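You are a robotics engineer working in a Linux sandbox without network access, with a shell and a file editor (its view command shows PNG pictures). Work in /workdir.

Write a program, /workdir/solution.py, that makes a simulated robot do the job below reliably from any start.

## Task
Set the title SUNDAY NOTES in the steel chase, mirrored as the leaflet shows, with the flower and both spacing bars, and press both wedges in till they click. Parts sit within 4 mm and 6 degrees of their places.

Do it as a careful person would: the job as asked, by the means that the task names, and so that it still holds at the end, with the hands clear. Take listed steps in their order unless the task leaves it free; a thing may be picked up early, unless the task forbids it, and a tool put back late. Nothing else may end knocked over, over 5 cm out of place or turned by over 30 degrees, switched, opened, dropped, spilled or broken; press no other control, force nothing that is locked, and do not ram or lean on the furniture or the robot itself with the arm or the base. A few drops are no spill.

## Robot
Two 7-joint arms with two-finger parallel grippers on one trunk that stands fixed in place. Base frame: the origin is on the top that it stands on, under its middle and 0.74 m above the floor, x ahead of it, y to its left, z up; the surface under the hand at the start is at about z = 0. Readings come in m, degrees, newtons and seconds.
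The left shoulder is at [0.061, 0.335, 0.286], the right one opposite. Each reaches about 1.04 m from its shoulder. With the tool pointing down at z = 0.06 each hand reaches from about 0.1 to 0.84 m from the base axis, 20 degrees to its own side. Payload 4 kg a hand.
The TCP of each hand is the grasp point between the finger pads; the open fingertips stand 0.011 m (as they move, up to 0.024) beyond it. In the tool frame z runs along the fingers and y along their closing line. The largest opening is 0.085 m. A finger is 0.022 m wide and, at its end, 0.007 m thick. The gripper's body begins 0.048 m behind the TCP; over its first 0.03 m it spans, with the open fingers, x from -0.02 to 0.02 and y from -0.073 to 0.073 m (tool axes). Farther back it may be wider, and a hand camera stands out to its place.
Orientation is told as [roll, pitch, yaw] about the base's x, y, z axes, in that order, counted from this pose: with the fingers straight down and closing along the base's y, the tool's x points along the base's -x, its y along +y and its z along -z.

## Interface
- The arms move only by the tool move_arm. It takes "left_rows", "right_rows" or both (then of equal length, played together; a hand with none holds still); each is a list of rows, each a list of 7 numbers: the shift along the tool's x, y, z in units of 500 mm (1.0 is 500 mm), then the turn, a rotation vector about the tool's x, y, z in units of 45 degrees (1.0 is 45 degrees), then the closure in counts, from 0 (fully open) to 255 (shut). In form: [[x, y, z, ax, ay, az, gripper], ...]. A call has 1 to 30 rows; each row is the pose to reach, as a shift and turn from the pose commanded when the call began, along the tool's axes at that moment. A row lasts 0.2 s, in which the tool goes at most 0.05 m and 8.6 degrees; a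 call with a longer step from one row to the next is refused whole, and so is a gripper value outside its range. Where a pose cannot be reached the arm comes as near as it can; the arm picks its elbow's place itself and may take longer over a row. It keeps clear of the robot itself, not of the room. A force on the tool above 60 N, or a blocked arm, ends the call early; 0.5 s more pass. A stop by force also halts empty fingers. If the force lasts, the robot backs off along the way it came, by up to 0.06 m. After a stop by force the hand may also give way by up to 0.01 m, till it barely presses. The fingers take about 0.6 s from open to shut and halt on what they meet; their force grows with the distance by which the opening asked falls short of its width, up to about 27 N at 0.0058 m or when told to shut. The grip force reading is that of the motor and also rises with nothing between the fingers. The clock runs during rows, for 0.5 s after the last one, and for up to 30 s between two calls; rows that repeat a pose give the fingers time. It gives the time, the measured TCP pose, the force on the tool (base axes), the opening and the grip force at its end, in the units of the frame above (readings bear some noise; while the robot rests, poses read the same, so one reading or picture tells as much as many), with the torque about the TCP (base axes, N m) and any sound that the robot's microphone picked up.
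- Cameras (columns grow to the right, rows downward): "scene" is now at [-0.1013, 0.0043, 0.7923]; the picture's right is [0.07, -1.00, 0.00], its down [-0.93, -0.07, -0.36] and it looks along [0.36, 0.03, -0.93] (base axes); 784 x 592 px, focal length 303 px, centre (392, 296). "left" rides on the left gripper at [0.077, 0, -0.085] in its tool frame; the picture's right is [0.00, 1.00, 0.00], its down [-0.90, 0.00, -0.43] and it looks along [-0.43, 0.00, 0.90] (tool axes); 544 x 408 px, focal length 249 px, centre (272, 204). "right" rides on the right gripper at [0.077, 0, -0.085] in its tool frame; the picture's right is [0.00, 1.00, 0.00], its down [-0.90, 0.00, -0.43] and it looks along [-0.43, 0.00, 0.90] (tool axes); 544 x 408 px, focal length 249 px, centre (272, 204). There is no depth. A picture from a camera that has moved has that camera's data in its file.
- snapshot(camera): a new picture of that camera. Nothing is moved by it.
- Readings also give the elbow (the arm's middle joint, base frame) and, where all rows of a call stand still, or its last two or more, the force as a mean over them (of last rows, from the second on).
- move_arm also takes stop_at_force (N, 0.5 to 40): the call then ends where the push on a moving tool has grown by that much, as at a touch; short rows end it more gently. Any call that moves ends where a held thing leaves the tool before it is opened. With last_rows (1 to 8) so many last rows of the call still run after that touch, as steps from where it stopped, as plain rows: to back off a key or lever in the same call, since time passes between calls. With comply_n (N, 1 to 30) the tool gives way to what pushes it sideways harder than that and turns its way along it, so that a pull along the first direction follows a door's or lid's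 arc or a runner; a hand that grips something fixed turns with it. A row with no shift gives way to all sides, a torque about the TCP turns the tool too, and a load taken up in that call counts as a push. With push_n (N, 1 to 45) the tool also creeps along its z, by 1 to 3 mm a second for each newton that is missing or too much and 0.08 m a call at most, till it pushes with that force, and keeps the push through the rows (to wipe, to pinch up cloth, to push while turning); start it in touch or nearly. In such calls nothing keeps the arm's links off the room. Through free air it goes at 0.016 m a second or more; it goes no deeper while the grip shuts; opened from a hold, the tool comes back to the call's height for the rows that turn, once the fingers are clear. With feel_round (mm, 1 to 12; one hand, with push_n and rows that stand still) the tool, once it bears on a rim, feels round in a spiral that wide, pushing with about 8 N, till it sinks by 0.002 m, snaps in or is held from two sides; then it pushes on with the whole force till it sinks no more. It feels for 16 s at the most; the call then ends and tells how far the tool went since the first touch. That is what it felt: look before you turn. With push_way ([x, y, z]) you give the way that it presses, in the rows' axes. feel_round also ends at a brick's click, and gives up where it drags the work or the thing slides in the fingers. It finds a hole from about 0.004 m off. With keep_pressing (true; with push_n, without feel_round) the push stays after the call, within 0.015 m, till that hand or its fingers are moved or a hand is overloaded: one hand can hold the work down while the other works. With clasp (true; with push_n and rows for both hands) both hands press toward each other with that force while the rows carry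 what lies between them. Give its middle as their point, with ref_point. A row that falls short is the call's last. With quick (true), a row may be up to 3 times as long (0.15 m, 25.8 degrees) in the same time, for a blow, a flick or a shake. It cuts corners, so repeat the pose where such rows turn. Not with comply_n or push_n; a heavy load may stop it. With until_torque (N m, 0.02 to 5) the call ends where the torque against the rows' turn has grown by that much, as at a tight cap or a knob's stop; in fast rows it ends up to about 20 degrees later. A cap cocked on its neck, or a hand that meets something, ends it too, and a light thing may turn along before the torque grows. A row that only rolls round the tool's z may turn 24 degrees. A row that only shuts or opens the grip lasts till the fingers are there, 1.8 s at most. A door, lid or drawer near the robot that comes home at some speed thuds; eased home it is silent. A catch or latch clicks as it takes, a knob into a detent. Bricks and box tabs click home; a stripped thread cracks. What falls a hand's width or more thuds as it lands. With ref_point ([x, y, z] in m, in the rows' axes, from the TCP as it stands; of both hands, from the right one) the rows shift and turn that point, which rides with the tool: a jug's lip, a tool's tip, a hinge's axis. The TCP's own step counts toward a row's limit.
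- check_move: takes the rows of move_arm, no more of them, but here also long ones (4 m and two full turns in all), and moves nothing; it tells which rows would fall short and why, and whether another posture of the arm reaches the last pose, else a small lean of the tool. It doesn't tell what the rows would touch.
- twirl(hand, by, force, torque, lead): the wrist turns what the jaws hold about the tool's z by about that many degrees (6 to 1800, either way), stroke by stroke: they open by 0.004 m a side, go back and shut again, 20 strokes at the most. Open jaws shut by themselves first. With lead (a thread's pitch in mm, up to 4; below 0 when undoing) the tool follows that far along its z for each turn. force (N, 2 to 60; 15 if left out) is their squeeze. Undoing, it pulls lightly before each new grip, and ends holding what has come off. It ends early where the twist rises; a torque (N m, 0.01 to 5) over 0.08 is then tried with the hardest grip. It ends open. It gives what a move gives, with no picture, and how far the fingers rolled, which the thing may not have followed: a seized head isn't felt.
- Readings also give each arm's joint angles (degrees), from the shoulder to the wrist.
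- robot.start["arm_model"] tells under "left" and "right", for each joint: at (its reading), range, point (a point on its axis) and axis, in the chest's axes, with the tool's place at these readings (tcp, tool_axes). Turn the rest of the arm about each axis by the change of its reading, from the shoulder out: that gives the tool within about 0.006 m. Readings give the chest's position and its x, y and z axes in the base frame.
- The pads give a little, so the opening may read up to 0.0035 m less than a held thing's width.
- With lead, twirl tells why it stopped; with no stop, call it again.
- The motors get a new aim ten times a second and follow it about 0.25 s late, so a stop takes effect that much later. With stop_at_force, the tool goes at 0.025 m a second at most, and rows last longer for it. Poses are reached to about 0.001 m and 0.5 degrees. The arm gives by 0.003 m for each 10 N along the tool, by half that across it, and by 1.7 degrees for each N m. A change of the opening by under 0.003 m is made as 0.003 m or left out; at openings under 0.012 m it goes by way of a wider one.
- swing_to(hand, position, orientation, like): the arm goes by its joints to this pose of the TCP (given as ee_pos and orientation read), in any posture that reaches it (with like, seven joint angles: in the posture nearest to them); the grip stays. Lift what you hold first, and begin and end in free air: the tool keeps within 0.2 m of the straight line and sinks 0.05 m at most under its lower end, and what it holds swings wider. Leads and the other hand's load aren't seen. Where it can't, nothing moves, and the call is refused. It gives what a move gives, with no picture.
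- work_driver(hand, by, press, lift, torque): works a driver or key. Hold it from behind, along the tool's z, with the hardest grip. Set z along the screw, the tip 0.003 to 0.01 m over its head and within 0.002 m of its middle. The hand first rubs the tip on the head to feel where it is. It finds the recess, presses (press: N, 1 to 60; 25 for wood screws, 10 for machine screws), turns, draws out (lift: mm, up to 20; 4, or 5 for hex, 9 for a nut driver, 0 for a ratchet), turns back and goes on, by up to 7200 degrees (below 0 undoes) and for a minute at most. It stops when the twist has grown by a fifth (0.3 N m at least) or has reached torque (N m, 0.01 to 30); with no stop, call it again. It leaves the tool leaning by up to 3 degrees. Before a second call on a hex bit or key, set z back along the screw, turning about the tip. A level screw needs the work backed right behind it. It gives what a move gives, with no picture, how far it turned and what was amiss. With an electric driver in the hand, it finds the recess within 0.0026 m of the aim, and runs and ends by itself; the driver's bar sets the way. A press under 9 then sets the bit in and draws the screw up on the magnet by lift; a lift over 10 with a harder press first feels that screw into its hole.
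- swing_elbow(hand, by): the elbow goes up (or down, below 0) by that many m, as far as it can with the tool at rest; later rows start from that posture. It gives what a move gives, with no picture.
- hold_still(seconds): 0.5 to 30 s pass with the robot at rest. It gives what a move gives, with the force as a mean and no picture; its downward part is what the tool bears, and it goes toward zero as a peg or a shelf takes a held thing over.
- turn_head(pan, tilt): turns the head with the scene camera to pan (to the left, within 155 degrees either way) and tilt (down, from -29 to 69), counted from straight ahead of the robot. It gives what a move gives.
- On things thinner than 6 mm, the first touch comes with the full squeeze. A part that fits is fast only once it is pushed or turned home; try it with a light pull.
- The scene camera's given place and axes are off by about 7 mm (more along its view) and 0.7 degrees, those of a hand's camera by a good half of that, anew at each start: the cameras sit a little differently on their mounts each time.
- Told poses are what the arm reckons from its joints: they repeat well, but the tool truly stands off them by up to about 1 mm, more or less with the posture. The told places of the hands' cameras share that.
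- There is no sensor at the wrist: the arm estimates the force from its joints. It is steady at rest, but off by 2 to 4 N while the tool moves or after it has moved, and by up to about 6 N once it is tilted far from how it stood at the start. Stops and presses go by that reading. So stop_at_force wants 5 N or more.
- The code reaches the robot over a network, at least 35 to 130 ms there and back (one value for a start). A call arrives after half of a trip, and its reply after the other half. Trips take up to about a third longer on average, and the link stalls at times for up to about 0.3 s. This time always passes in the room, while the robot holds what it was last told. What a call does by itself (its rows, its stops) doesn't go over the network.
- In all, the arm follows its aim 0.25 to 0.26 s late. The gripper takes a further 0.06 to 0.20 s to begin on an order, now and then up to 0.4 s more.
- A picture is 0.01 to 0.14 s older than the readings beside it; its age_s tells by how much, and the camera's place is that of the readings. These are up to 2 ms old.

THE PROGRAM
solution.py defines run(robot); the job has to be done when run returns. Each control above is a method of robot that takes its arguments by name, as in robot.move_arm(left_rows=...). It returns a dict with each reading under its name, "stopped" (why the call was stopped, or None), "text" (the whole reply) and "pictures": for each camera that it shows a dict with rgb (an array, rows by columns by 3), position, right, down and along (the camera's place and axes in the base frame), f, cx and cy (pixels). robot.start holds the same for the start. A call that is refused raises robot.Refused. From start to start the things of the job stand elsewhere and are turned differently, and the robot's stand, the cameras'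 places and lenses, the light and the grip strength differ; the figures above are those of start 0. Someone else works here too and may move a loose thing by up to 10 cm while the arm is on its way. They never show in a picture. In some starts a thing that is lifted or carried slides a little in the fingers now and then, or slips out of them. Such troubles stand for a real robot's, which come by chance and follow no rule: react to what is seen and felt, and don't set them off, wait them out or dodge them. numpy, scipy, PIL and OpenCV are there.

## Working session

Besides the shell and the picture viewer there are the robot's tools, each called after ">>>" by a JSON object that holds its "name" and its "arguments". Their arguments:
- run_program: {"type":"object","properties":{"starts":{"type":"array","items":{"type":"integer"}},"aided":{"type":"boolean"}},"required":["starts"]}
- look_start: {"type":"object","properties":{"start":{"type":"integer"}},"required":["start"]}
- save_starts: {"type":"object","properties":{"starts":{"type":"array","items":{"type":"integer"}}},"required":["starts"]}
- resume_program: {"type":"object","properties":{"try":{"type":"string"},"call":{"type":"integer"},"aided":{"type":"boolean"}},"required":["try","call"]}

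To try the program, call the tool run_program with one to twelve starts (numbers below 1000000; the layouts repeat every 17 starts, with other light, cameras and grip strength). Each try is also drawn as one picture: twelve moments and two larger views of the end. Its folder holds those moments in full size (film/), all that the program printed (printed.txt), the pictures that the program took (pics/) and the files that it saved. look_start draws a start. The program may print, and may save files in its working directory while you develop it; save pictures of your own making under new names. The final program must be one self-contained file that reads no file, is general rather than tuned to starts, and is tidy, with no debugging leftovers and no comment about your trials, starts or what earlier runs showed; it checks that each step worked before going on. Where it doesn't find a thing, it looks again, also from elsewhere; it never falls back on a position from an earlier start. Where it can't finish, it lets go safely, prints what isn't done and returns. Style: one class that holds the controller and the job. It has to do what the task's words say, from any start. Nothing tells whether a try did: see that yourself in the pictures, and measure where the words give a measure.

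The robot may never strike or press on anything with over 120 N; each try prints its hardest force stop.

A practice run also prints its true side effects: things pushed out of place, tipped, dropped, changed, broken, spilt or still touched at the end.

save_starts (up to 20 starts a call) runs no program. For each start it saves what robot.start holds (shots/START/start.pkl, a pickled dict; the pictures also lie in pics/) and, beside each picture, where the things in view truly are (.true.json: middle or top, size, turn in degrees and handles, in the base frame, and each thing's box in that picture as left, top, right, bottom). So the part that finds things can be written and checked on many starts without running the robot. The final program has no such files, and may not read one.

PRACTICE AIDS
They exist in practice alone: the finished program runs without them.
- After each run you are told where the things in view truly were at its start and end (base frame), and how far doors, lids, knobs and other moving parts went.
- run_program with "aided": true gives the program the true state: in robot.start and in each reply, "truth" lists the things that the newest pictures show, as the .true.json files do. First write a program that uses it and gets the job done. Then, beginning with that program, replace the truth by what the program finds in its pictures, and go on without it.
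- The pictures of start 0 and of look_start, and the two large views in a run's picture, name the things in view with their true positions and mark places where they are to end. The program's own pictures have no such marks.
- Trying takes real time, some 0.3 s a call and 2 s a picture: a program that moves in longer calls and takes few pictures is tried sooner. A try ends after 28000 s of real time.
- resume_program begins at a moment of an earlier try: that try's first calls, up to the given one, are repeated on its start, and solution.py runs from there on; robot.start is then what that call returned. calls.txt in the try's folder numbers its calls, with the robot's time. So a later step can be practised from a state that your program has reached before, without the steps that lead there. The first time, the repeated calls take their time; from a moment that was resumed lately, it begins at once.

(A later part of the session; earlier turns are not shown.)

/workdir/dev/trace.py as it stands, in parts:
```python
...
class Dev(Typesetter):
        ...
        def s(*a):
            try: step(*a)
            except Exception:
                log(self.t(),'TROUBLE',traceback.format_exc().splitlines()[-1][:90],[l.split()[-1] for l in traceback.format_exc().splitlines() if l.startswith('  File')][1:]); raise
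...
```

View /workdir/dev/m1.png

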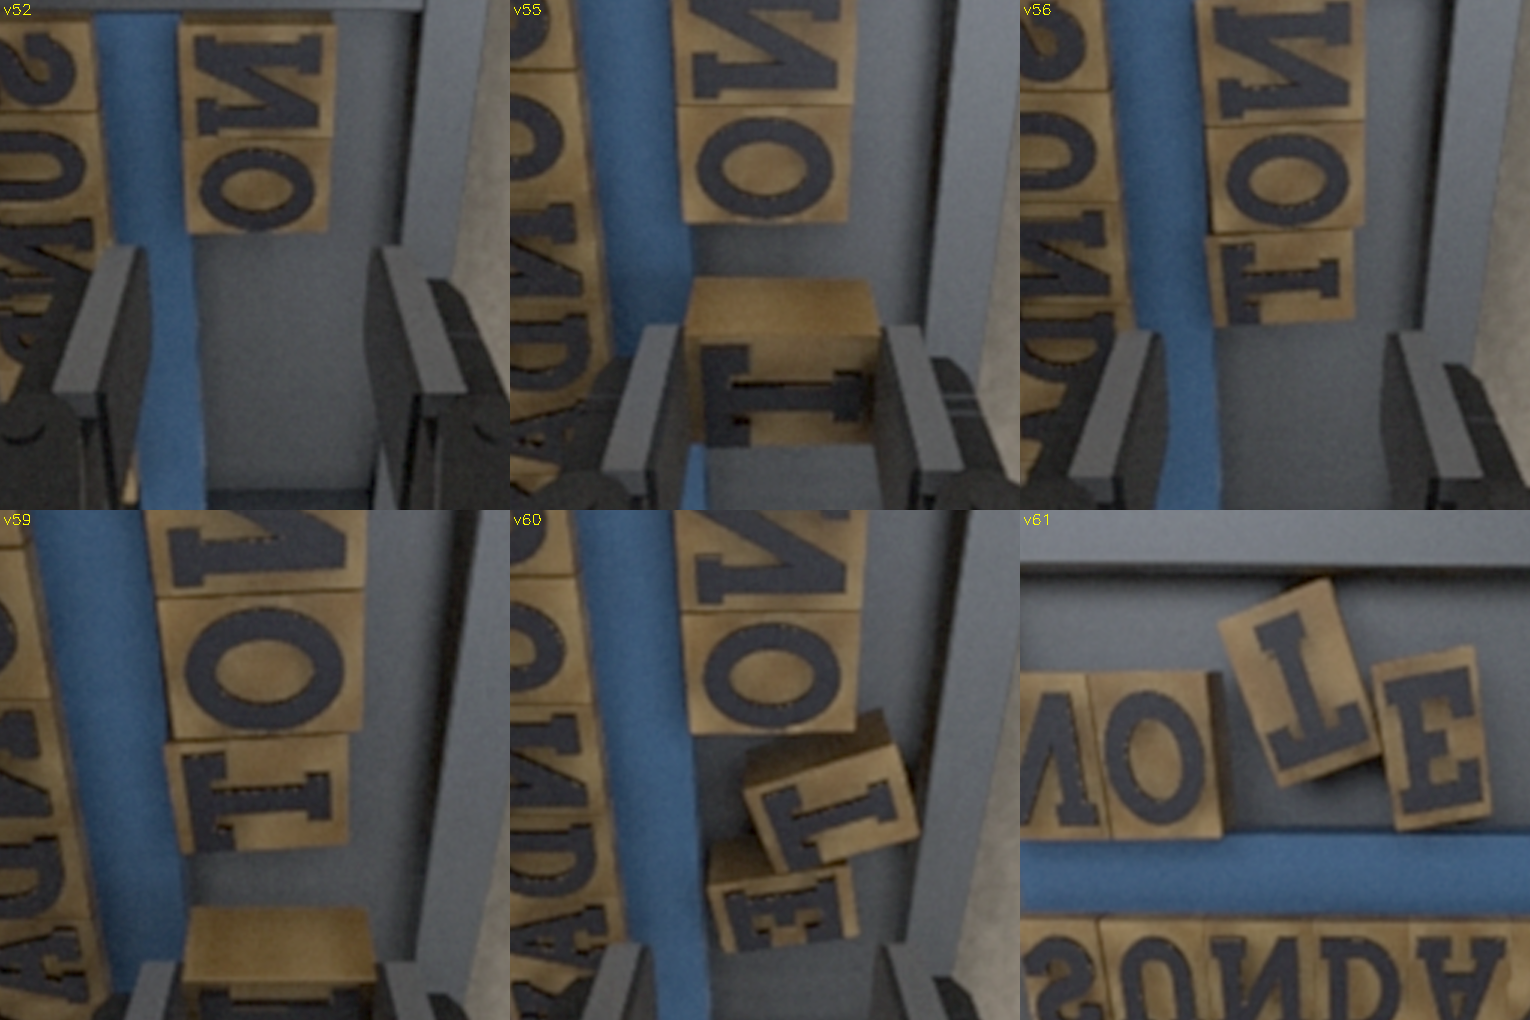

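```bash
cd /workdir; cat > dev/t48.py <<'E'
import re,glob,sys,numpy as np
np.set_printoptions(suppress=True,precision=2,linewidth=200)
R=[];W=[]
for d in sorted(sum((glob.glob('/workdir/runs/%s*'%p) for p in sys.argv[1:]),[])):
    tr=open(d+'/trace.txt').read(); row=0
    for m in re.finditer(r'let go \[(.*?)\] \[.*?\] force \[(.*?)\]\n.*sits (\S+) (True|False)(?: \[(.*?)\] \[(.*?)\])?',tr):
        k=m[3]
        if k=='bar': row=1; continue
        i=('SUNDAY','NOTES*')[row].find(k)
        f=lambda s:np.array(s.split(),float)
        R.append([row,i,*f(m[1])[:2],*f(m[2])[:2],*f(m[5])[:2],f(m[6])[2],m[4]=='True'])
R=np.array(R)
for row in (0,1):
    for i in range(6):
        A=R[(R[:,0]==row)&(R[:,1]==i)]
        print(row,i,len(A),'let go x %.2f±%.2f'%(A[:,2].mean(),A[:,2].std()),'fx %.1f±%.1f'%(A[:,4].mean(),A[:,4].std()),'sits x %.2f±%.2f min %.1f'%(A[:,6].mean(),A[:,6].std(),A[:,6].min()),'y %.2f±%.2f min %.1f'%(A[:,7].mean(),A[:,7].std(),A[:,7].min()),'yaw>2: %d'%(np.abs(A[:,8])>2).sum(),'sprang',(A[:,6]-A[:,2]<-1.5).sum(),'fail',(A[:,9]==0).sum())
E
python dev/t48.py 026 030 034 041; grep -h "inspect" runs/0{26,30,34,41}*/trace.txt | grep -E " (6|13) -> " | awk '{for(i=1;i<=NF;i++) if($i=="mm") print $4, int($(i+1))}' | sort | uniq -c
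```

```text
0 0 48 let go x -0.87±0.55 fx -0.9±1.3 sits x -0.86±0.66 min -2.2 y -0.09±0.21 min -0.6 yaw>2: 0 sprang 2 fail 0
0 1 48 let go x -0.76±0.49 fx -0.9±1.2 sits x -0.82±0.64 min -2.5 y -0.12±0.31 min -1.4 yaw>2: 0 sprang 1 fail 0
0 2 48 let go x -0.66±0.36 fx -1.0±1.2 sits x -0.54±0.74 min -2.4 y -0.06±0.22 min -0.8 yaw>2: 0 sprang 1 fail 0
0 3 48 let go x -0.78±0.50 fx -1.3±1.3 sits x -0.56±0.73 min -2.1 y -0.20±0.31 min -1.1 yaw>2: 1 sprang 0 fail 0
0 4 48 let go x -0.75±0.41 fx -1.1±1.1 sits x -0.88±0.54 min -3.0 y -0.06±0.30 min -1.2 yaw>2: 0 sprang 0 fail 0
0 5 48 let go x -0.71±0.44 fx -0.9±1.2 sits x -0.69±0.51 min -1.6 y 0.02±0.20 min -0.5 yaw>2: 0 sprang 0 fail 0
1 0 48 let go x -0.80±0.45 fx -1.2±1.2 sits x -0.66±0.63 min -2.1 y -0.29±0.27 min -1.0 yaw>2: 0 sprang 0 fail 0
1 1 50 let go x -0.94±0.47 fx -1.3±1.3 sits x -0.78±0.82 min -3.8 y -0.20±0.35 min -1.5 yaw>2: 1 sprang 1 fail 2
1 2 49 let go x -0.92±0.52 fx -1.3±1.1 sits x -0.69±0.57 min -1.9 y -0.19±0.29 min -1.2 yaw>2: 1 sprang 0 fail 0
1 3 50 let go x -1.02±0.47 fx -1.4±1.4 sits x -0.94±0.50 min -2.3 y -0.28±0.47 min -2.7 yaw>2: 1 sprang 0 fail 3
1 4 48 let go x -0.84±0.43 fx -1.3±1.1 sits x -0.80±0.66 min -2.2 y -0.28±0.36 min -1.5 yaw>2: 0 sprang 1 fail 0
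1 5 50 let go x -0.85±0.55 fx -1.2±1.4 sits x -0.50±0.86 min -2.5 y -0.39±0.40 min -2.0 yaw>2: 0 sprang 1 fail 0
     25 13 1
     23 13 2
     10 13 3
      5 13 4
      1 13 5
      8 6 0
     25 6 1
     17 6 2
      2 6 3
```

```bash
cd /workdir; ls; wc -l src/*; grep -n "def measure_load" -A60 src/h_job.py
```

```text
dev
pics
runs
shots
solution.py
src
start0
    66 src/a_head.py
    31 src/a_headglyphs.py
   214 src/b_geom.py
   156 src/c_plan.py
   209 src/d_vision.py
   350 src/d_vparts.py
   298 src/e_class.py
   188 src/f_see.py
   240 src/g_hands.py
   292 src/h_job.py
     4 src/z_run.py
  2048 total
7:    def measure_load(self, hand, view):
8-        """Finds how the part lies in the fingers now."""
9-        load = self.load[hand]
10-        pose, grip = view.tool @ load.pose, shift(*(inv(load.pose) @ shift(z=0.018))[:3, 3])
11-        if load.kind == 'bar':
12-            sigma, starts = np.array([0.0005, 0.0007, 0.0003, 0.005, 0.02, 0.005]), [(0, 0, 0)]
13-        else:
14-            sigma = np.array([0.003, 0.0007, 0.001, 0.01, 0.1, 0.01])
15-            starts = grid((0, -0.003, 0.003), [0], (0, -0.004)) @ pose[:3, :3].T
16-        pose, share = fit_part([view], load.kind, pose, sigma, (), starts, grip)
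17-        if share < 0.45:
18-            raise RuntimeError(f'the {load.kind} has shifted in the hand')
19-        load.pose = inv(view.tool) @ pose
20-
21-    def guide(self, hand, poses, slack=0.003):
22-        """Moves the load gently through some poses; it may meet something only that near to one of them."""
23-        for tool in poses @ inv(self.load[hand].pose):
24-            stopped = self.move(hand, [tool], step=0.003, stop_at_force=15)
25-            self.check_grip(hand)
26-            if stopped and apart(tool, self.tool(hand))[0] > slack:
27-                raise RuntimeError(stopped)
28-
29-    def feel(self, hand, seat, goal):
30-        """Moves the load towards a pose in a slot's frame till it meets something, and returns its pose there."""
31-        load = self.load[hand]
32-        stopped = self.move(hand, [seat @ goal @ inv(load.pose)], step=0.001, stop_at_force=8)
33-        pose = inv(seat) @ self.tool(hand) @ load.pose
34-        self.check_grip(hand)
35-        if not (stopped or apart(pose, goal)[0] > 0.0015) or apart(pose, goal)[0] > 0.008:
36-            raise RuntimeError(f'the {load.kind} does not touch where it should')
37-        return pose
38-
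39-    def lay_bar(self, hand, seat):
40-        """Lines a bar up against the letters, lowers its free end, feels for the rim with it and lowers the other."""
41-        self.guide(hand, seat @ np.array([slanted(-4, -8, 26, 26), slanted(-4, -8, 16, 16), slanted(-4, -2, 16, 16)]))
42-        touch = self.feel(hand, seat, slanted(-4, 3.5, 16, 16) @ turn('z', 0.5))
43-        if touch[2, 3] > 0.018:
44-            raise RuntimeError('the bar rests on something')
45-        seat = seat @ shift(y=touch[1, 3] - 0.0006) @ turn('z', yaw_of(touch))
46-        self.guide(hand, seat @ np.array([slanted(-4, 0, 16, 16), slanted(-4, 0, 16, 0), slanted(-2, 0, 15, 0)]))
47-        touch = self.feel(hand, seat, slanted(6, 0, 15, 0))
48-        self.guide(hand, seat @ shift(x=touch[0, 3] - 0.0005) @ way_in('bar')[-1:])
49-
50-    def set_part(self, hand):
51-        """Carries the load into the next slot, and checks that it sits there."""
52-        kind, slot = SLOTS[self.seated]
53-        load, way = self.load[hand], way_in(kind)
54-        tools = self.chase @ slot @ way @ inv(load.pose)
55-        if not self.travel(hand, tools[0], tools[-1:]):
56-            raise RuntimeError(f'no way to the slot of the {kind}')
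57-        self.check_grip(hand)
58-        view = self.view(hand)
59-        self.measure_load(hand, view)
60-        self.chase = self.fit_chase(view, self.chases[hand], 0.0002, [(view.tool @ load.pose, HALF_SIZES[kind], 0.001)])
61-        seat = self.chase @ slot
62-        if kind == 'bar':
63-            self.lay_bar(hand, seat)
64-        else:
65-            self.guide(hand, seat @ way[1:], 0.009 if kind == 'wedge' else 0.003)
66-        part = self.let_go(hand, 0.005)
67-        if kind == 'wedge':
```

```bash
cd /workdir; cat src/a_head.py; cut -c1-160 src/a_headglyphs.py | head -12; cat src/b_geom.py src/c_plan.py
```

```text
"""Sets SUNDAY NOTES in the chase, step by step as the leaflet shows, and locks it with both wedges.

Lengths are in metres, angles in degrees, poses are 4 x 4 matrices in the base frame. The chase's own frame lies on
the table under its middle: x points away from the red marks, y towards the leaflet. A part that sits in its place has
the same axes as the chase.
"""
from functools import cache, partial
from itertools import chain, islice, product
from types import SimpleNamespace as Record

import cv2
import numpy as np
from numpy.linalg import inv, norm
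from scipy.ndimage import map_coordinates
from scipy.spatial.transform import Rotation

HANDS = ('left', 'right')

# The robot.
UPPER_ARM, FOREARM, WRIST_LENGTH, FINGER_LINK, FULL_OPENING = 0.4208, 0.3143, 0.3095, 0.0572, 0.0853
FINGER_WIDTH = 0.022
LIMIT_MARGIN = (8, 4, 8, 6, 8, 3, 9)
FINGERS_DOWN = np.diag([-1.0, 1.0, -1.0, 1.0])
CAMERA_MOUNT = np.array([[0, -0.90279, -0.43009, 0.077], [1, 0, 0, 0], [0, -0.43009, 0.90279, -0.085], [0, 0, 0, 1]])
# Edges of one half of the open gripper that its camera sees (tool frame).
GRIPPER_EDGES = 1e-3 * np.array([
    [(10.79, 42.61, 7.94), (10.79, 48.49, 8.05)], [(-6.43, 42.5, 10), (6.73, 42.5, 10.04)],
    [(-10.03, 42.5, -19.43), (-9.97, 42.5, 6.2)], [(7.89, 55.67, -10.02), (7.98, 55.69, -22.21)],
    [(11.29, 8.19, -49.4), (11.35, 14.27, -49.43)], [(10.89, 0.62, -51.12), (10.91, 6.58, -49.53)],
    [(14.13, 26, -53.46), (13.63, 31.92, -46.5)], [(8.08, 61.25, -32.36), (8.07, 65.98, -34.09)],
    [(12.05, 74.48, -39.44), (13.47, 72.44, -45.9)]])

# The chase, and the table that it is screwed to (chase frame).
POCKET, OUTSIDE, RIM, FLOOR = (0.0771, 0.05075), (0.0907, 0.0644), 0.016, 0.004
RED_MARKS = (((-0.0883, 0.0225), (-0.0801, 0.0467)), ((-0.0883, -0.0279), (-0.0801, -0.0037)))
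TABLE = ((-0.72, -0.37), (0.73, 0.475))
LEAFLET_WIDTH, LEAFLET_LENGTH, LEAFLET_LEAN = 0.422, 0.308, 27

# Colours: mixes of the logarithms of red, green and blue, each relative to the table's colour.
TONES = {'light': (0.3, 0.5, 0.2), 'dark': (-0.3, -0.5, -0.2), 'red': (1, -1, 0), 'wood': (1, 0, -1),
         'blue': (-1, 0, 1), 'navy': (-1.15, -0.25, 0.9), 'paper': (-1.5, 0.5, 2)}

# The parts; '*' is the flower.
ROWS = ('SUNDAY', 'NOTES*')
NAMES = {'*': 'flower', 'bar': 'spacing bar'}
REVERSIBLE = ('S', 'O', '*', 'bar', 'wedge', 'block')
WIDTHS = {'S': 19, 'U': 23, 'N': 25, 'D': 22, 'A': 23, 'Y': 23, 'O': 23, 'T': 22, 'E': 20, '*': 26}
HALF_SIZES = {kind: 0.0005 * np.array(size) for kind, size in
              [*((kind, (width, 32, 23)) for kind, width in WIDTHS.items()),
               ('block', (22.5, 32, 23)), ('bar', (153, 18, 14)), ('wedge', (18, 30, 34)), ('chase', (220, 170, 16))]}
RELIEF, CHAMFER = 0.0022, (0.003, 0.003, 0.008)

# The turns from standing face up to the ways in which a part whose sign does not show may rest.
RESTING_SIDES = {'block': (('y', 90), ('x', 90), ('x', 180)), 'bar': (('x', 0), ('x', 90)),
                 'wedge': (('y', 90), ('x', 90), ('x', 0), ('x', 180))}

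# Parts are sought on a chart of the table; they are told apart from so many pixels a metre on.
CHART_CELL, CHART_HEIGHT, LEAST_SCALE, CLOSE_LOOK, ALL_ROUND = 0.002, 0.018, 700, 1050, 10000
LEAST_AREA, FLOWER_AREA = {'block': 2.5e-4, 'wedge': 4e-4, 'bar': 5e-4}, 5.2e-4

# Handling.
BOARD, LOWEST_TIPS, BAR_GRIP = 0.005, 0.0062, 0.007
CARRY_HEIGHT, TIPPING = 0.046, 48
VIAS = ((0, 0, 0), (0, -0.13, 0), (-0.16, -0.04, 0), (0.18, -0.04, 0), (0.11, -0.12, 0), (-0.14, 0.05, 0))
MOST_STEPS, MOST_MISHAPS = 150, 20
PARKED = np.array([0, 5, 0, 62, 0, 110, 0])

# Outlines of the raised signs as seen from above, in tenths of a millimetre; holes follow after a slash.
OUTLINES = {
    'S': '4,132 -18,130 -45,117 -68,87 -79,86 -79,77 -79,38 -74,35 -29,35 -26,62 -9,76 11,75 21,64 24,52 16,38 -45,14 '
         '-60,-2 -70,-19 -76,-42 -75,-73 -63,-102 -44,-120 -24,-129 -4,-132 18,-130 45,-117 68,-87 79,-86 79,-77 '
         '79,-38 74,-35 29,-35 26,-62 9,-76 -11,-75 -21,-64 -24,-52 -16,-38 45,-14 60,2 70,19 76,42 75,73 63,102 '
         '44,120 24,129',
    'U': '-97,132 -101,126 -101,83 -83,80 -83,-35 -77,-66 -66,-91 -48,-114 -21,-130 12,-132 36,-123 59,-104 76,-69 '
         '83,-35 83,80 101,83 101,129 92,132 18,131 14,128 15,86 17,81 32,81 35,74 35,-40 27,-63 12,-73 -5,-76 -26,-66 '
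         '-35,-40 -35,74 -32,81 -17,81 -15,86 -14,128 -18,131',
    'N': '109,130 68,131 43,130 -38,-23 -44,11 -44,80 -25,83 -25,126 -30,131 -108,131 -108,83 -93,79 -91,74 -91,-131 '
         '-44,-131 21,-9 39,20 43,14 43,-78 26,-82 26,-131 108,-131 108,-84 91,-81 91,79 109,83',


# ---------------------------------------------------------------- geometry

def frame(rot=np.eye(3), at=(0.0, 0.0, 0.0)):
    """Poses as 4 x 4 matrices; both arguments may be stacks."""
    pose = np.zeros(np.broadcast_shapes(np.shape(rot)[:-2], np.shape(at)[:-1]) + (4, 4))
    pose[..., :3, :3], pose[..., :3, 3], pose[..., 3, 3] = rot, at, 1.0
    return pose


def shift(x=0.0, y=0.0, z=0.0):
    return frame(at=(x, y, z))


def nudge(step):
    """The pose given by a shift and a rotation vector."""
    rot = Rotation.from_rotvec(step[..., 3:].reshape(-1, 3)).as_matrix()
    return frame(rot.reshape(step.shape[:-1] + (3, 3)), step[..., :3])


def turn(axis, degrees):
    return nudge(np.multiply.outer(np.radians(degrees), np.eye(6)[3 + 'xyz'.index(axis)]))


def offset(start, end):
    """Shift and rotation vector from one pose to another, in the axes of the first."""
    step = inv(start) @ end
    vector = Rotation.from_matrix(step[..., :3, :3].reshape(-1, 3, 3)).as_rotvec()
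    return np.concatenate([step[..., :3, 3], vector.reshape(step.shape[:-2] + (3,))], -1)


def apart(first, second):
    """Distance (m) and angle (degrees) between two poses."""
    step = offset(first, second)
    return norm(step[..., :3], axis=-1), np.degrees(norm(step[..., 3:], axis=-1))


def near(first, second, distance, angle):
    return bool(np.all(np.less(apart(first, second), (distance, angle))))


def yaw_of(pose):
    return np.degrees(np.arctan2(pose[1, 0], pose[0, 0]))


def mapped(pose, points):
    """Points given in a pose's frame, in the frame around it."""
    return np.asarray(points) @ np.swapaxes(pose[..., :3, :3], -1, -2) + pose[..., None, :3, 3]


def unit(vectors):
    return vectors / np.maximum(norm(vectors, axis=-1, keepdims=True), 1e-12)


def grid(*axes):
    """All combinations of the values along some axes, as rows."""
    return np.stack(np.meshgrid(*axes, indexing='ij'), -1).reshape(-1, len(axes))


def between(start, end, count):
    """`count` even steps from one pose to another (stacks of poses give stacks of steps)."""
    shares = np.arange(1, count + 1)[:, None] / count
    return start[..., None, :, :] @ nudge(offset(start, end)[..., None, :] * shares)


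def rod(start, end, radius):
    """A rod as a rounded box: (pose, half sizes, rounding)."""
    start, end = np.asarray(start), np.asarray(end)
    rot = Rotation.align_vectors([end - start], [(0, 0, 1)])[0].as_matrix()
    return frame(rot, (start + end) / 2), (0.0, 0.0, norm(end - start) / 2), radius


def gap(centres, radii, boxes):
    """Least distance between each set of spheres and a list of rounded boxes."""
    least = np.full(centres.shape[:-1], np.inf)
    for pose, half, rounding in boxes:
        beyond = np.abs((centres - pose[:3, 3]) @ pose[:3, :3]) - half
        distance = norm(np.maximum(beyond, 0), axis=-1) + np.minimum(beyond.max(-1), 0)
        least = np.minimum(least, distance - rounding)
    return (least - radii).min(-1)


# ---------------------------------------------------------------- arm and gripper

def arm_model(start, hand):
    """An arm's joints in the base frame, from what the robot tells of them."""
    told = start['arm_model'][hand]
    chest = frame(Rotation.from_matrix(np.transpose(start['chest axes'])).as_matrix(), start['chest position'])
    axes = unit(np.array(told['axis'])) @ chest[:3, :3].T
    tool = frame(Rotation.from_matrix(np.transpose(told['tool_axes'])).as_matrix(), told['tcp'])
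    limits = np.array(told['range']) + np.outer(LIMIT_MARGIN, (1, -1))
    return Record(at=np.array(told['at']), points=mapped(chest, told['point']), axes=axes, tool=chest @ tool,
                  cross=np.cross(np.eye(3), axes[:, None]), limits=limits, side=1 if hand == 'right' else -1)


def forward(arm, joints):
    """Tool poses and the joints' points and axes for (stacks of) joint angles."""
    angle = np.radians(joints - arm.at)[..., None, None]
    spin = np.eye(3) + np.sin(angle) * arm.cross + (1 - np.cos(angle)) * (arm.cross @ arm.cross)
    links = frame(spin, arm.points - (spin @ arm.points[..., None])[..., 0])
    for joint in range(1, 7):
        links[..., joint, :, :] = links[..., joint - 1, :, :] @ links[..., joint, :, :]
    points = (links[..., :3, :3] @ arm.points[..., None])[..., 0] + links[..., :3, 3]
    return links[..., 6, :, :] @ arm.tool, points, (links[..., :3, :3] @ arm.axes[..., None])[..., 0]


def track(arm, joints, paths):
    """Joint angles along tool paths, moving the joints least as the robot does, and which paths succeed."""
    joints = np.broadcast_to(joints, (len(paths), 7))
    low, high = np.minimum(arm.limits[:, 0], joints - 1), np.maximum(arm.limits[:, 1], joints + 1)
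    course, fine = [], np.ones(len(paths), bool)
    for goal in np.swapaxes(paths, 0, 1):
        for _ in range(3):
            tool, points, axes = forward(arm, joints)
            swing = np.cross(tool[:, :3, :3], goal[:, :3, :3], axis=1).sum(2) / 2
            error = np.concatenate([goal[:, :3, 3] - tool[:, :3, 3], swing], 1)
            jacobian = np.concatenate([np.cross(axes, tool[:, None, :3, 3] - points), axes], 2)
            damped = np.swapaxes(jacobian, 1, 2) @ jacobian + 1e-5 * np.eye(6)
            step = np.degrees(jacobian @ np.linalg.solve(damped, error[..., None]))[..., 0]
            joints = joints + step / np.maximum(1, np.abs(step).max(1, keepdims=True) / 20)
        fine &= (norm(error, axis=1) < 0.003) & ((joints > low) & (joints < high)).all(1)
        course.append(joints)
    return np.stack(course, 1), fine


def zyz(rot):
    """Both sets of z-y-z Euler angles (degrees) of a stack of rotations, along a new last but one axis."""
    angles = np.degrees(np.stack([np.arctan2(rot[..., 1, 2], rot[..., 0, 2]),
                                  np.arccos(np.clip(rot[..., 2, 2], -1, 1)),
                                  np.arctan2(rot[..., 2, 1], -rot[..., 2, 0])], -1))
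    return np.stack([angles, (angles * (1, -1, 1) + (360, 180, 360)) % 360 - 180], -2)


def postures(arm, goal):
    """Approximate joint angles for a tool pose, for several places of the elbow."""
    shoulder = arm.points[1]
    span = goal[:3, 3] - WRIST_LENGTH * goal[:3, 2] - shoulder
    length = norm(span)
    if not abs(UPPER_ARM - FOREARM) < length < UPPER_ARM + FOREARM:
        return np.zeros((0, 7))
    along = span / length
    sideways = unit(np.cross(along, (0, 0, 1)))
    ahead = (UPPER_ARM ** 2 - FOREARM ** 2 + length ** 2) / (2 * length)
    swivel = np.radians(np.arange(-60, 61, 15))[:, None]
    outward = np.cos(swivel) * np.cross(sideways, along) + np.sin(swivel) * sideways
    elbow = ahead * along + np.sqrt(UPPER_ARM ** 2 - ahead ** 2) * outward
    upper, lower = unit(elbow), unit(span - elbow)
    hinge = unit(np.cross(upper, lower))
    first = zyz(np.stack([np.cross(hinge, upper), hinge, upper], -1))
    last = zyz(np.stack([np.cross(hinge, lower), hinge, lower], -2) @ goal[:3, :3] * (-1, -1, 1))
    bend = np.degrees(np.arccos(upper[0] @ lower[0]))
    joints = np.array([[*a, bend, *b] for i in range(len(swivel)) for a in first[i] for b in last[i]])
    joints[:, ::2] *= arm.side * np.array([1, -1, -1, -1])
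    inside = ((joints > arm.limits[:, 0] + 2) & (joints < arm.limits[:, 1] - 2)).all(1)
    return joints[inside & (np.abs(joints[:, 2]) < 120)]


def arm_spheres(arm, joints):
    """Centres and radii of spheres that cover the outer upper arm and the forearm."""
    points = forward(arm, joints)[1][..., (1, 3, 5), :]
    weights = [(1 - t, t, 0) for t in (0.5, 0.67, 0.83)] + [(0, 1 - t, t) for t in np.linspace(0, 1, 6)]
    return np.array(weights) @ points, np.array([0.052] * 3 + [0.062] + [0.052] * 5)


def tip_reach(opening):
    """How far the fingertips stand beyond the TCP; they travel on an arc."""
    return 0.0241 - FINGER_LINK + np.sqrt(FINGER_LINK ** 2 - ((opening - 0.012) / 2) ** 2)


def shape_of(opening, load=None):
    """Spheres (tool frame) that cover fingers, gripper, camera and wrist, and points on what the hand holds."""
    opening = load.width if load else max(opening, 0.012)
    tip, pad = tip_reach(opening), opening / 2
    half = [(x, pad + y, tip, 0) for x in (-0.011, 0, 0.011) for y in (0, 0.007)]
    half += [(x, pad + 0.0065, tip - z, 0.0065) for x in (-0.0055, 0.0055) for z in (0.012, 0.024, 0.036)]
    half += [(0, pad + 0.018, tip - 0.052, 0.017), (0, 0.053, -0.058, 0.021), (0, 0.02, -0.066, 0.022),
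             (-0.038, 0.014, -0.09, 0.018), (-0.038, 0.014, -0.115, 0.018), (0.058, 0.025, -0.155, 0.026),
             (0.08, 0.008, -0.097, 0.024)]
    spheres = half + [(x, -y, z, r) for x, y, z, r in half] + [(0.045, 0, -0.105, 0.022)]
    spheres += [(0, 0, -z, 0.043) for z in (0.1, 0.14, 0.18, 0.22)] + [(0, 0, -0.265, 0.05)]
    spheres += [(*point, 0) for point in corners_of(load.kind, load.pose)] if load else []
    return Record(centres=np.array(spheres)[:, :3], radii=np.array(spheres)[:, 3], loaded=bool(load))


def raised(tools, shape, height=CARRY_HEIGHT):
    """Tool poses, lifted if need be till hand and load are above a height."""
    lowest = (mapped(tools, shape.centres)[..., 2] - shape.radii).min(-1)
    return frame(at=np.multiply.outer(np.maximum(0, height - lowest), (0, 0, 1))) @ tools


def gripper_boxes(tool, opening):
    """What of the gripper may hide things from its camera."""
    tip, pad = tip_reach(max(opening, 0.012)), opening / 2
    boxes = [((0, 0, -0.065), (0.02, 0.075, 0.018))]
    for side in (-1, 1):
        boxes += [((0, side * (pad + 0.0075), tip - 0.019), (0.012, 0.0075, 0.02)),
                  ((0, side * (pad / 2 + 0.034), (tip - 0.085) / 2), (0.02, 0.036 - pad / 3, (tip + 0.013) / 2))]
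    return [(tool @ shift(*middle), half, 0) for middle, half in boxes]


def other(hand):
    return HANDS[hand == 'left']


def effort(first, second):
    """How long the way between postures is, with 1 for a quarter turn of the shoulder."""
    return norm((first - second) * (1, 1, 1, 1, 1, 1, 0.5), axis=-1) / 90


def strain(arm, joints):
    """How awkward postures are: near the joints' ends, or with the arm twisted."""
    room = np.minimum(joints - arm.limits[:, 0], arm.limits[:, 1] - joints).min(-1)
    return np.maximum(0, 1 - room / 20) + (joints[..., 2] / 90) ** 2 + (joints[..., 4] / 120) ** 2


# ---------------------------------------------------------------- places and grasps

def slots():
    """Kind and pose (chase frame) of every part, in the leaflet's order."""
    places, wedges = [], []
    for letters, y in zip(ROWS, (POCKET[1] - 0.016, POCKET[1] - 0.066)):
        x = POCKET[0]
        for kind in letters:
            places.append((kind, shift(x - HALF_SIZES[kind][0], y, FLOOR + HALF_SIZES[kind][2])))
            x -= 2 * HALF_SIZES[kind][0]
        places.append(('bar', shift(0, y - 0.025, FLOOR + HALF_SIZES['bar'][2])))
        wedges.append(('wedge', shift((x - POCKET[0]) / 2, y, FLOOR + HALF_SIZES['wedge'][2])))
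    return places + wedges


SLOTS = slots()
HOVER = shift(z=-0.045)
STANDOFFS = [shift(x, y, -0.085) for x, y in ((-0.015, 0.04), (-0.015, -0.04), (0.02, 0.04), (0.02, -0.04), (0, 0))]
QUARTER_TURNS = frame(np.round(Rotation.create_group('O').as_matrix()))


def corners_of(kind, pose):
    """The corners of seven cross-sections of a part."""
    return mapped(pose, grid(np.linspace(-1, 1, 7), (-1, 1), (-1, 1)) * HALF_SIZES[kind])


def grounded(kind, pose, table=0.0):
    """The pose, lifted if it would put a corner of the part into the table."""
    return shift(z=max(0, table - corners_of(kind, pose)[:, 2].min())) @ pose


def distance_to(part, new):
    """How far the middle of a new part lies outside a known one."""
    return gap(new.pose[None, :3, 3], 0, [(part.pose, HALF_SIZES[part.kind], 0)])


def loose(kind, pose):
    """A part that is thought to lie at a pose, but has not been seen well there."""
    return Record(kind=kind, pose=pose, sure=False, quality=0, looks=0, fails=0)


def boxes_of(parts):
    return [(part.pose, HALF_SIZES[part.kind], 0) for part in parts]


def twins(kind, pose):
    """The poses in which a part looks the same."""
    return [pose, pose @ turn('z', 180)] if kind in REVERSIBLE else [pose]


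def face_up(part):
    return part.pose[2, 2] > 0.7


def upright_frames(pose):
    """The four frames in a part that are square to it and whose z axis points up."""
    return QUARTER_TURNS[np.argsort(-(pose @ QUARTER_TURNS)[:, 2, 2])[:4]]


def grasps_on(kind, box, leans, low, limit=0.011, cost=0.0):
    """Grasps that close along the y axis of a frame in a part, with the fingers leaning to point along its x axis.

    The fingers' lowest corner is `low` above the part's bottom, and their tips no farther than `limit` along x.
    """
    half = np.abs(box[:3, :3].T) @ HALF_SIZES[kind]
    for lean in leans:
        dip = FINGER_WIDTH / 2 * np.sin(np.radians(lean))
        tips = box @ shift(min(dip, limit), 0, low - half[2] + abs(dip)) @ turn('y', -lean)
        for spin in (0, 180):
            pose = tips @ turn('z', spin) @ FINGERS_DOWN @ shift(z=-tip_reach(2 * half[1]))
            yield Record(pose=pose, width=2 * half[1], box=box, cost=cost + abs(lean) / 40)


def setting_grasps(kind, slot):
    """Grasps with which the fingers stay clear of the rim and of the neighbours when a part goes into its slot."""
    grasps = []
    for lean in (0, 10, -10, 20, -20):
        if kind == 'bar':
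            grasps += grasps_on(kind, np.eye(4), [lean], BAR_GRIP, 0.00022 * min(lean, 5) - 0.0735, abs(lean) / 40)
        else:
            low = 0.019 if kind == 'wedge' else 0.013 if slot[1, 3] > 0 else 0.0148
            grasps += grasps_on(kind, np.eye(4), [lean], low, HALF_SIZES[kind][0] - FINGER_WIDTH / 2 - 0.001)
    return grasps


def moving_grasps(kind, pose):
    """Grasps for taking a part from where it lies to somewhere better, askew ones included."""
    grasps = []
    for box in upright_frames(pose):
        half = np.abs(box[:3, :3].T) @ HALF_SIZES[kind]
        if half[1] < 0.03:
            deep, shallow = max(LOWEST_TIPS, 2 * half[2] - 0.016), 2 * half[2] - 0.007
            grasps += grasps_on(kind, box, (0, 15, 30, 45, 60), deep)
            grasps += grasps_on(kind, box, (0, 15), shallow, cost=0.6)
            grasps += grasps_on(kind, box, (0, 20, -20), shallow, -0.07 if kind == 'bar' else -0.004, 1.5)
            for skew in (12, -12, 24, -24):
                for grasp in grasps_on(kind, box, (45, 60), deep, cost=1 + abs(skew) / 12):
                    grasp.pose = box @ turn('z', skew) @ inv(box) @ grasp.pose
                    grasps.append(grasp)
    return grasps


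def rolling_grasps(kind, pose):
    """Grasps with which a part can be rolled by a quarter turn, towards standing face up."""
    grasps = []
    for box in upright_frames(pose):
        half = np.abs(box[:3, :3].T) @ HALF_SIZES[kind]
        if half[1] < 0.03 and (box[2, 0] < -0.5 or (box[2, 2] < -0.5 and abs(box[1, 1]) > 0.5)):
            for lean in (35, 55):
                limit = half[0] - LOWEST_TIPS - FINGER_WIDTH / 2 * np.cos(np.radians(lean))
                grasps += grasps_on(kind, box, [lean], LOWEST_TIPS, limit)
    return grasps


def tipping_grasps(pose):
    """Grasps on a bar that lies on its side, each with the tool's pose that leans it over one of its lower edges."""
    for box in upright_frames(pose):
        for grasp in grasps_on('bar', box, [0], 0.0125) if abs(box[0, 0]) > 0.5 else ():
            edge = box @ shift(0, *HALF_SIZES['bar'][:0:-1] * (1, -1))
            grasp.tipped = edge @ turn('x', -TIPPING) @ inv(edge) @ grasp.pose
            yield grasp


def dragging_grasps(kind, pose):
    """Places for the shut fingers on top of a part."""
    for box, y in product(upright_frames(pose), (0, 0.005, -0.005)):
        top = box @ shift(0, y, np.abs(box[:3, 2]) @ HALF_SIZES[kind])
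        yield Record(pose=top @ FINGERS_DOWN @ shift(z=-tip_reach(0.012)), top=top, width=0.0, cost=100 * abs(y))


def squared(part_in_tool):
    """How a part lies in the hand once the fingers have centred it and turned it parallel to themselves."""
    across = part_in_tool[:3, np.abs(part_in_tool[1, :3]).argmax()]
    rot = Rotation.align_vectors([(0, np.sign(across[1]), 0)], [across])[0].as_matrix()
    return frame(rot @ part_in_tool[:3, :3], part_in_tool[:3, 3] * (1, 0, 1))


def slanted(x, y, left, right):
    """A bar's pose in its slot's frame, from its shift and the heights of its ends in millimetres."""
    slope = np.degrees(np.arcsin((left - right) / (2000 * HALF_SIZES['bar'][0])))
    return shift(*0.001 * np.array([x, y, (left + right) / 2])) @ turn('y', slope)


def way_in(kind):
    """A part's way into its slot (slot frame).

    A block goes down at some distance, against the far side, and then up to its neighbour without pressing on it,
    since a row with an open side buckles.
    """
    if kind == 'bar':
        return np.array([slanted(-4, -8, 36, 36), slanted(0.8, 0, 6.5, 0)])
    if kind == 'wedge':
        return frame(at=0.001 * np.array([(-0.2, 0, 30), (-0.2, 0, 24), (-0.2, 0, 1)]))
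    return frame(at=0.001 * np.array([(-5, -4, 33), (-5, -4, 20), (-5, -4, 1), (-5, 1.2, 1), (-0.5, 0.3, 0.8)]))
```

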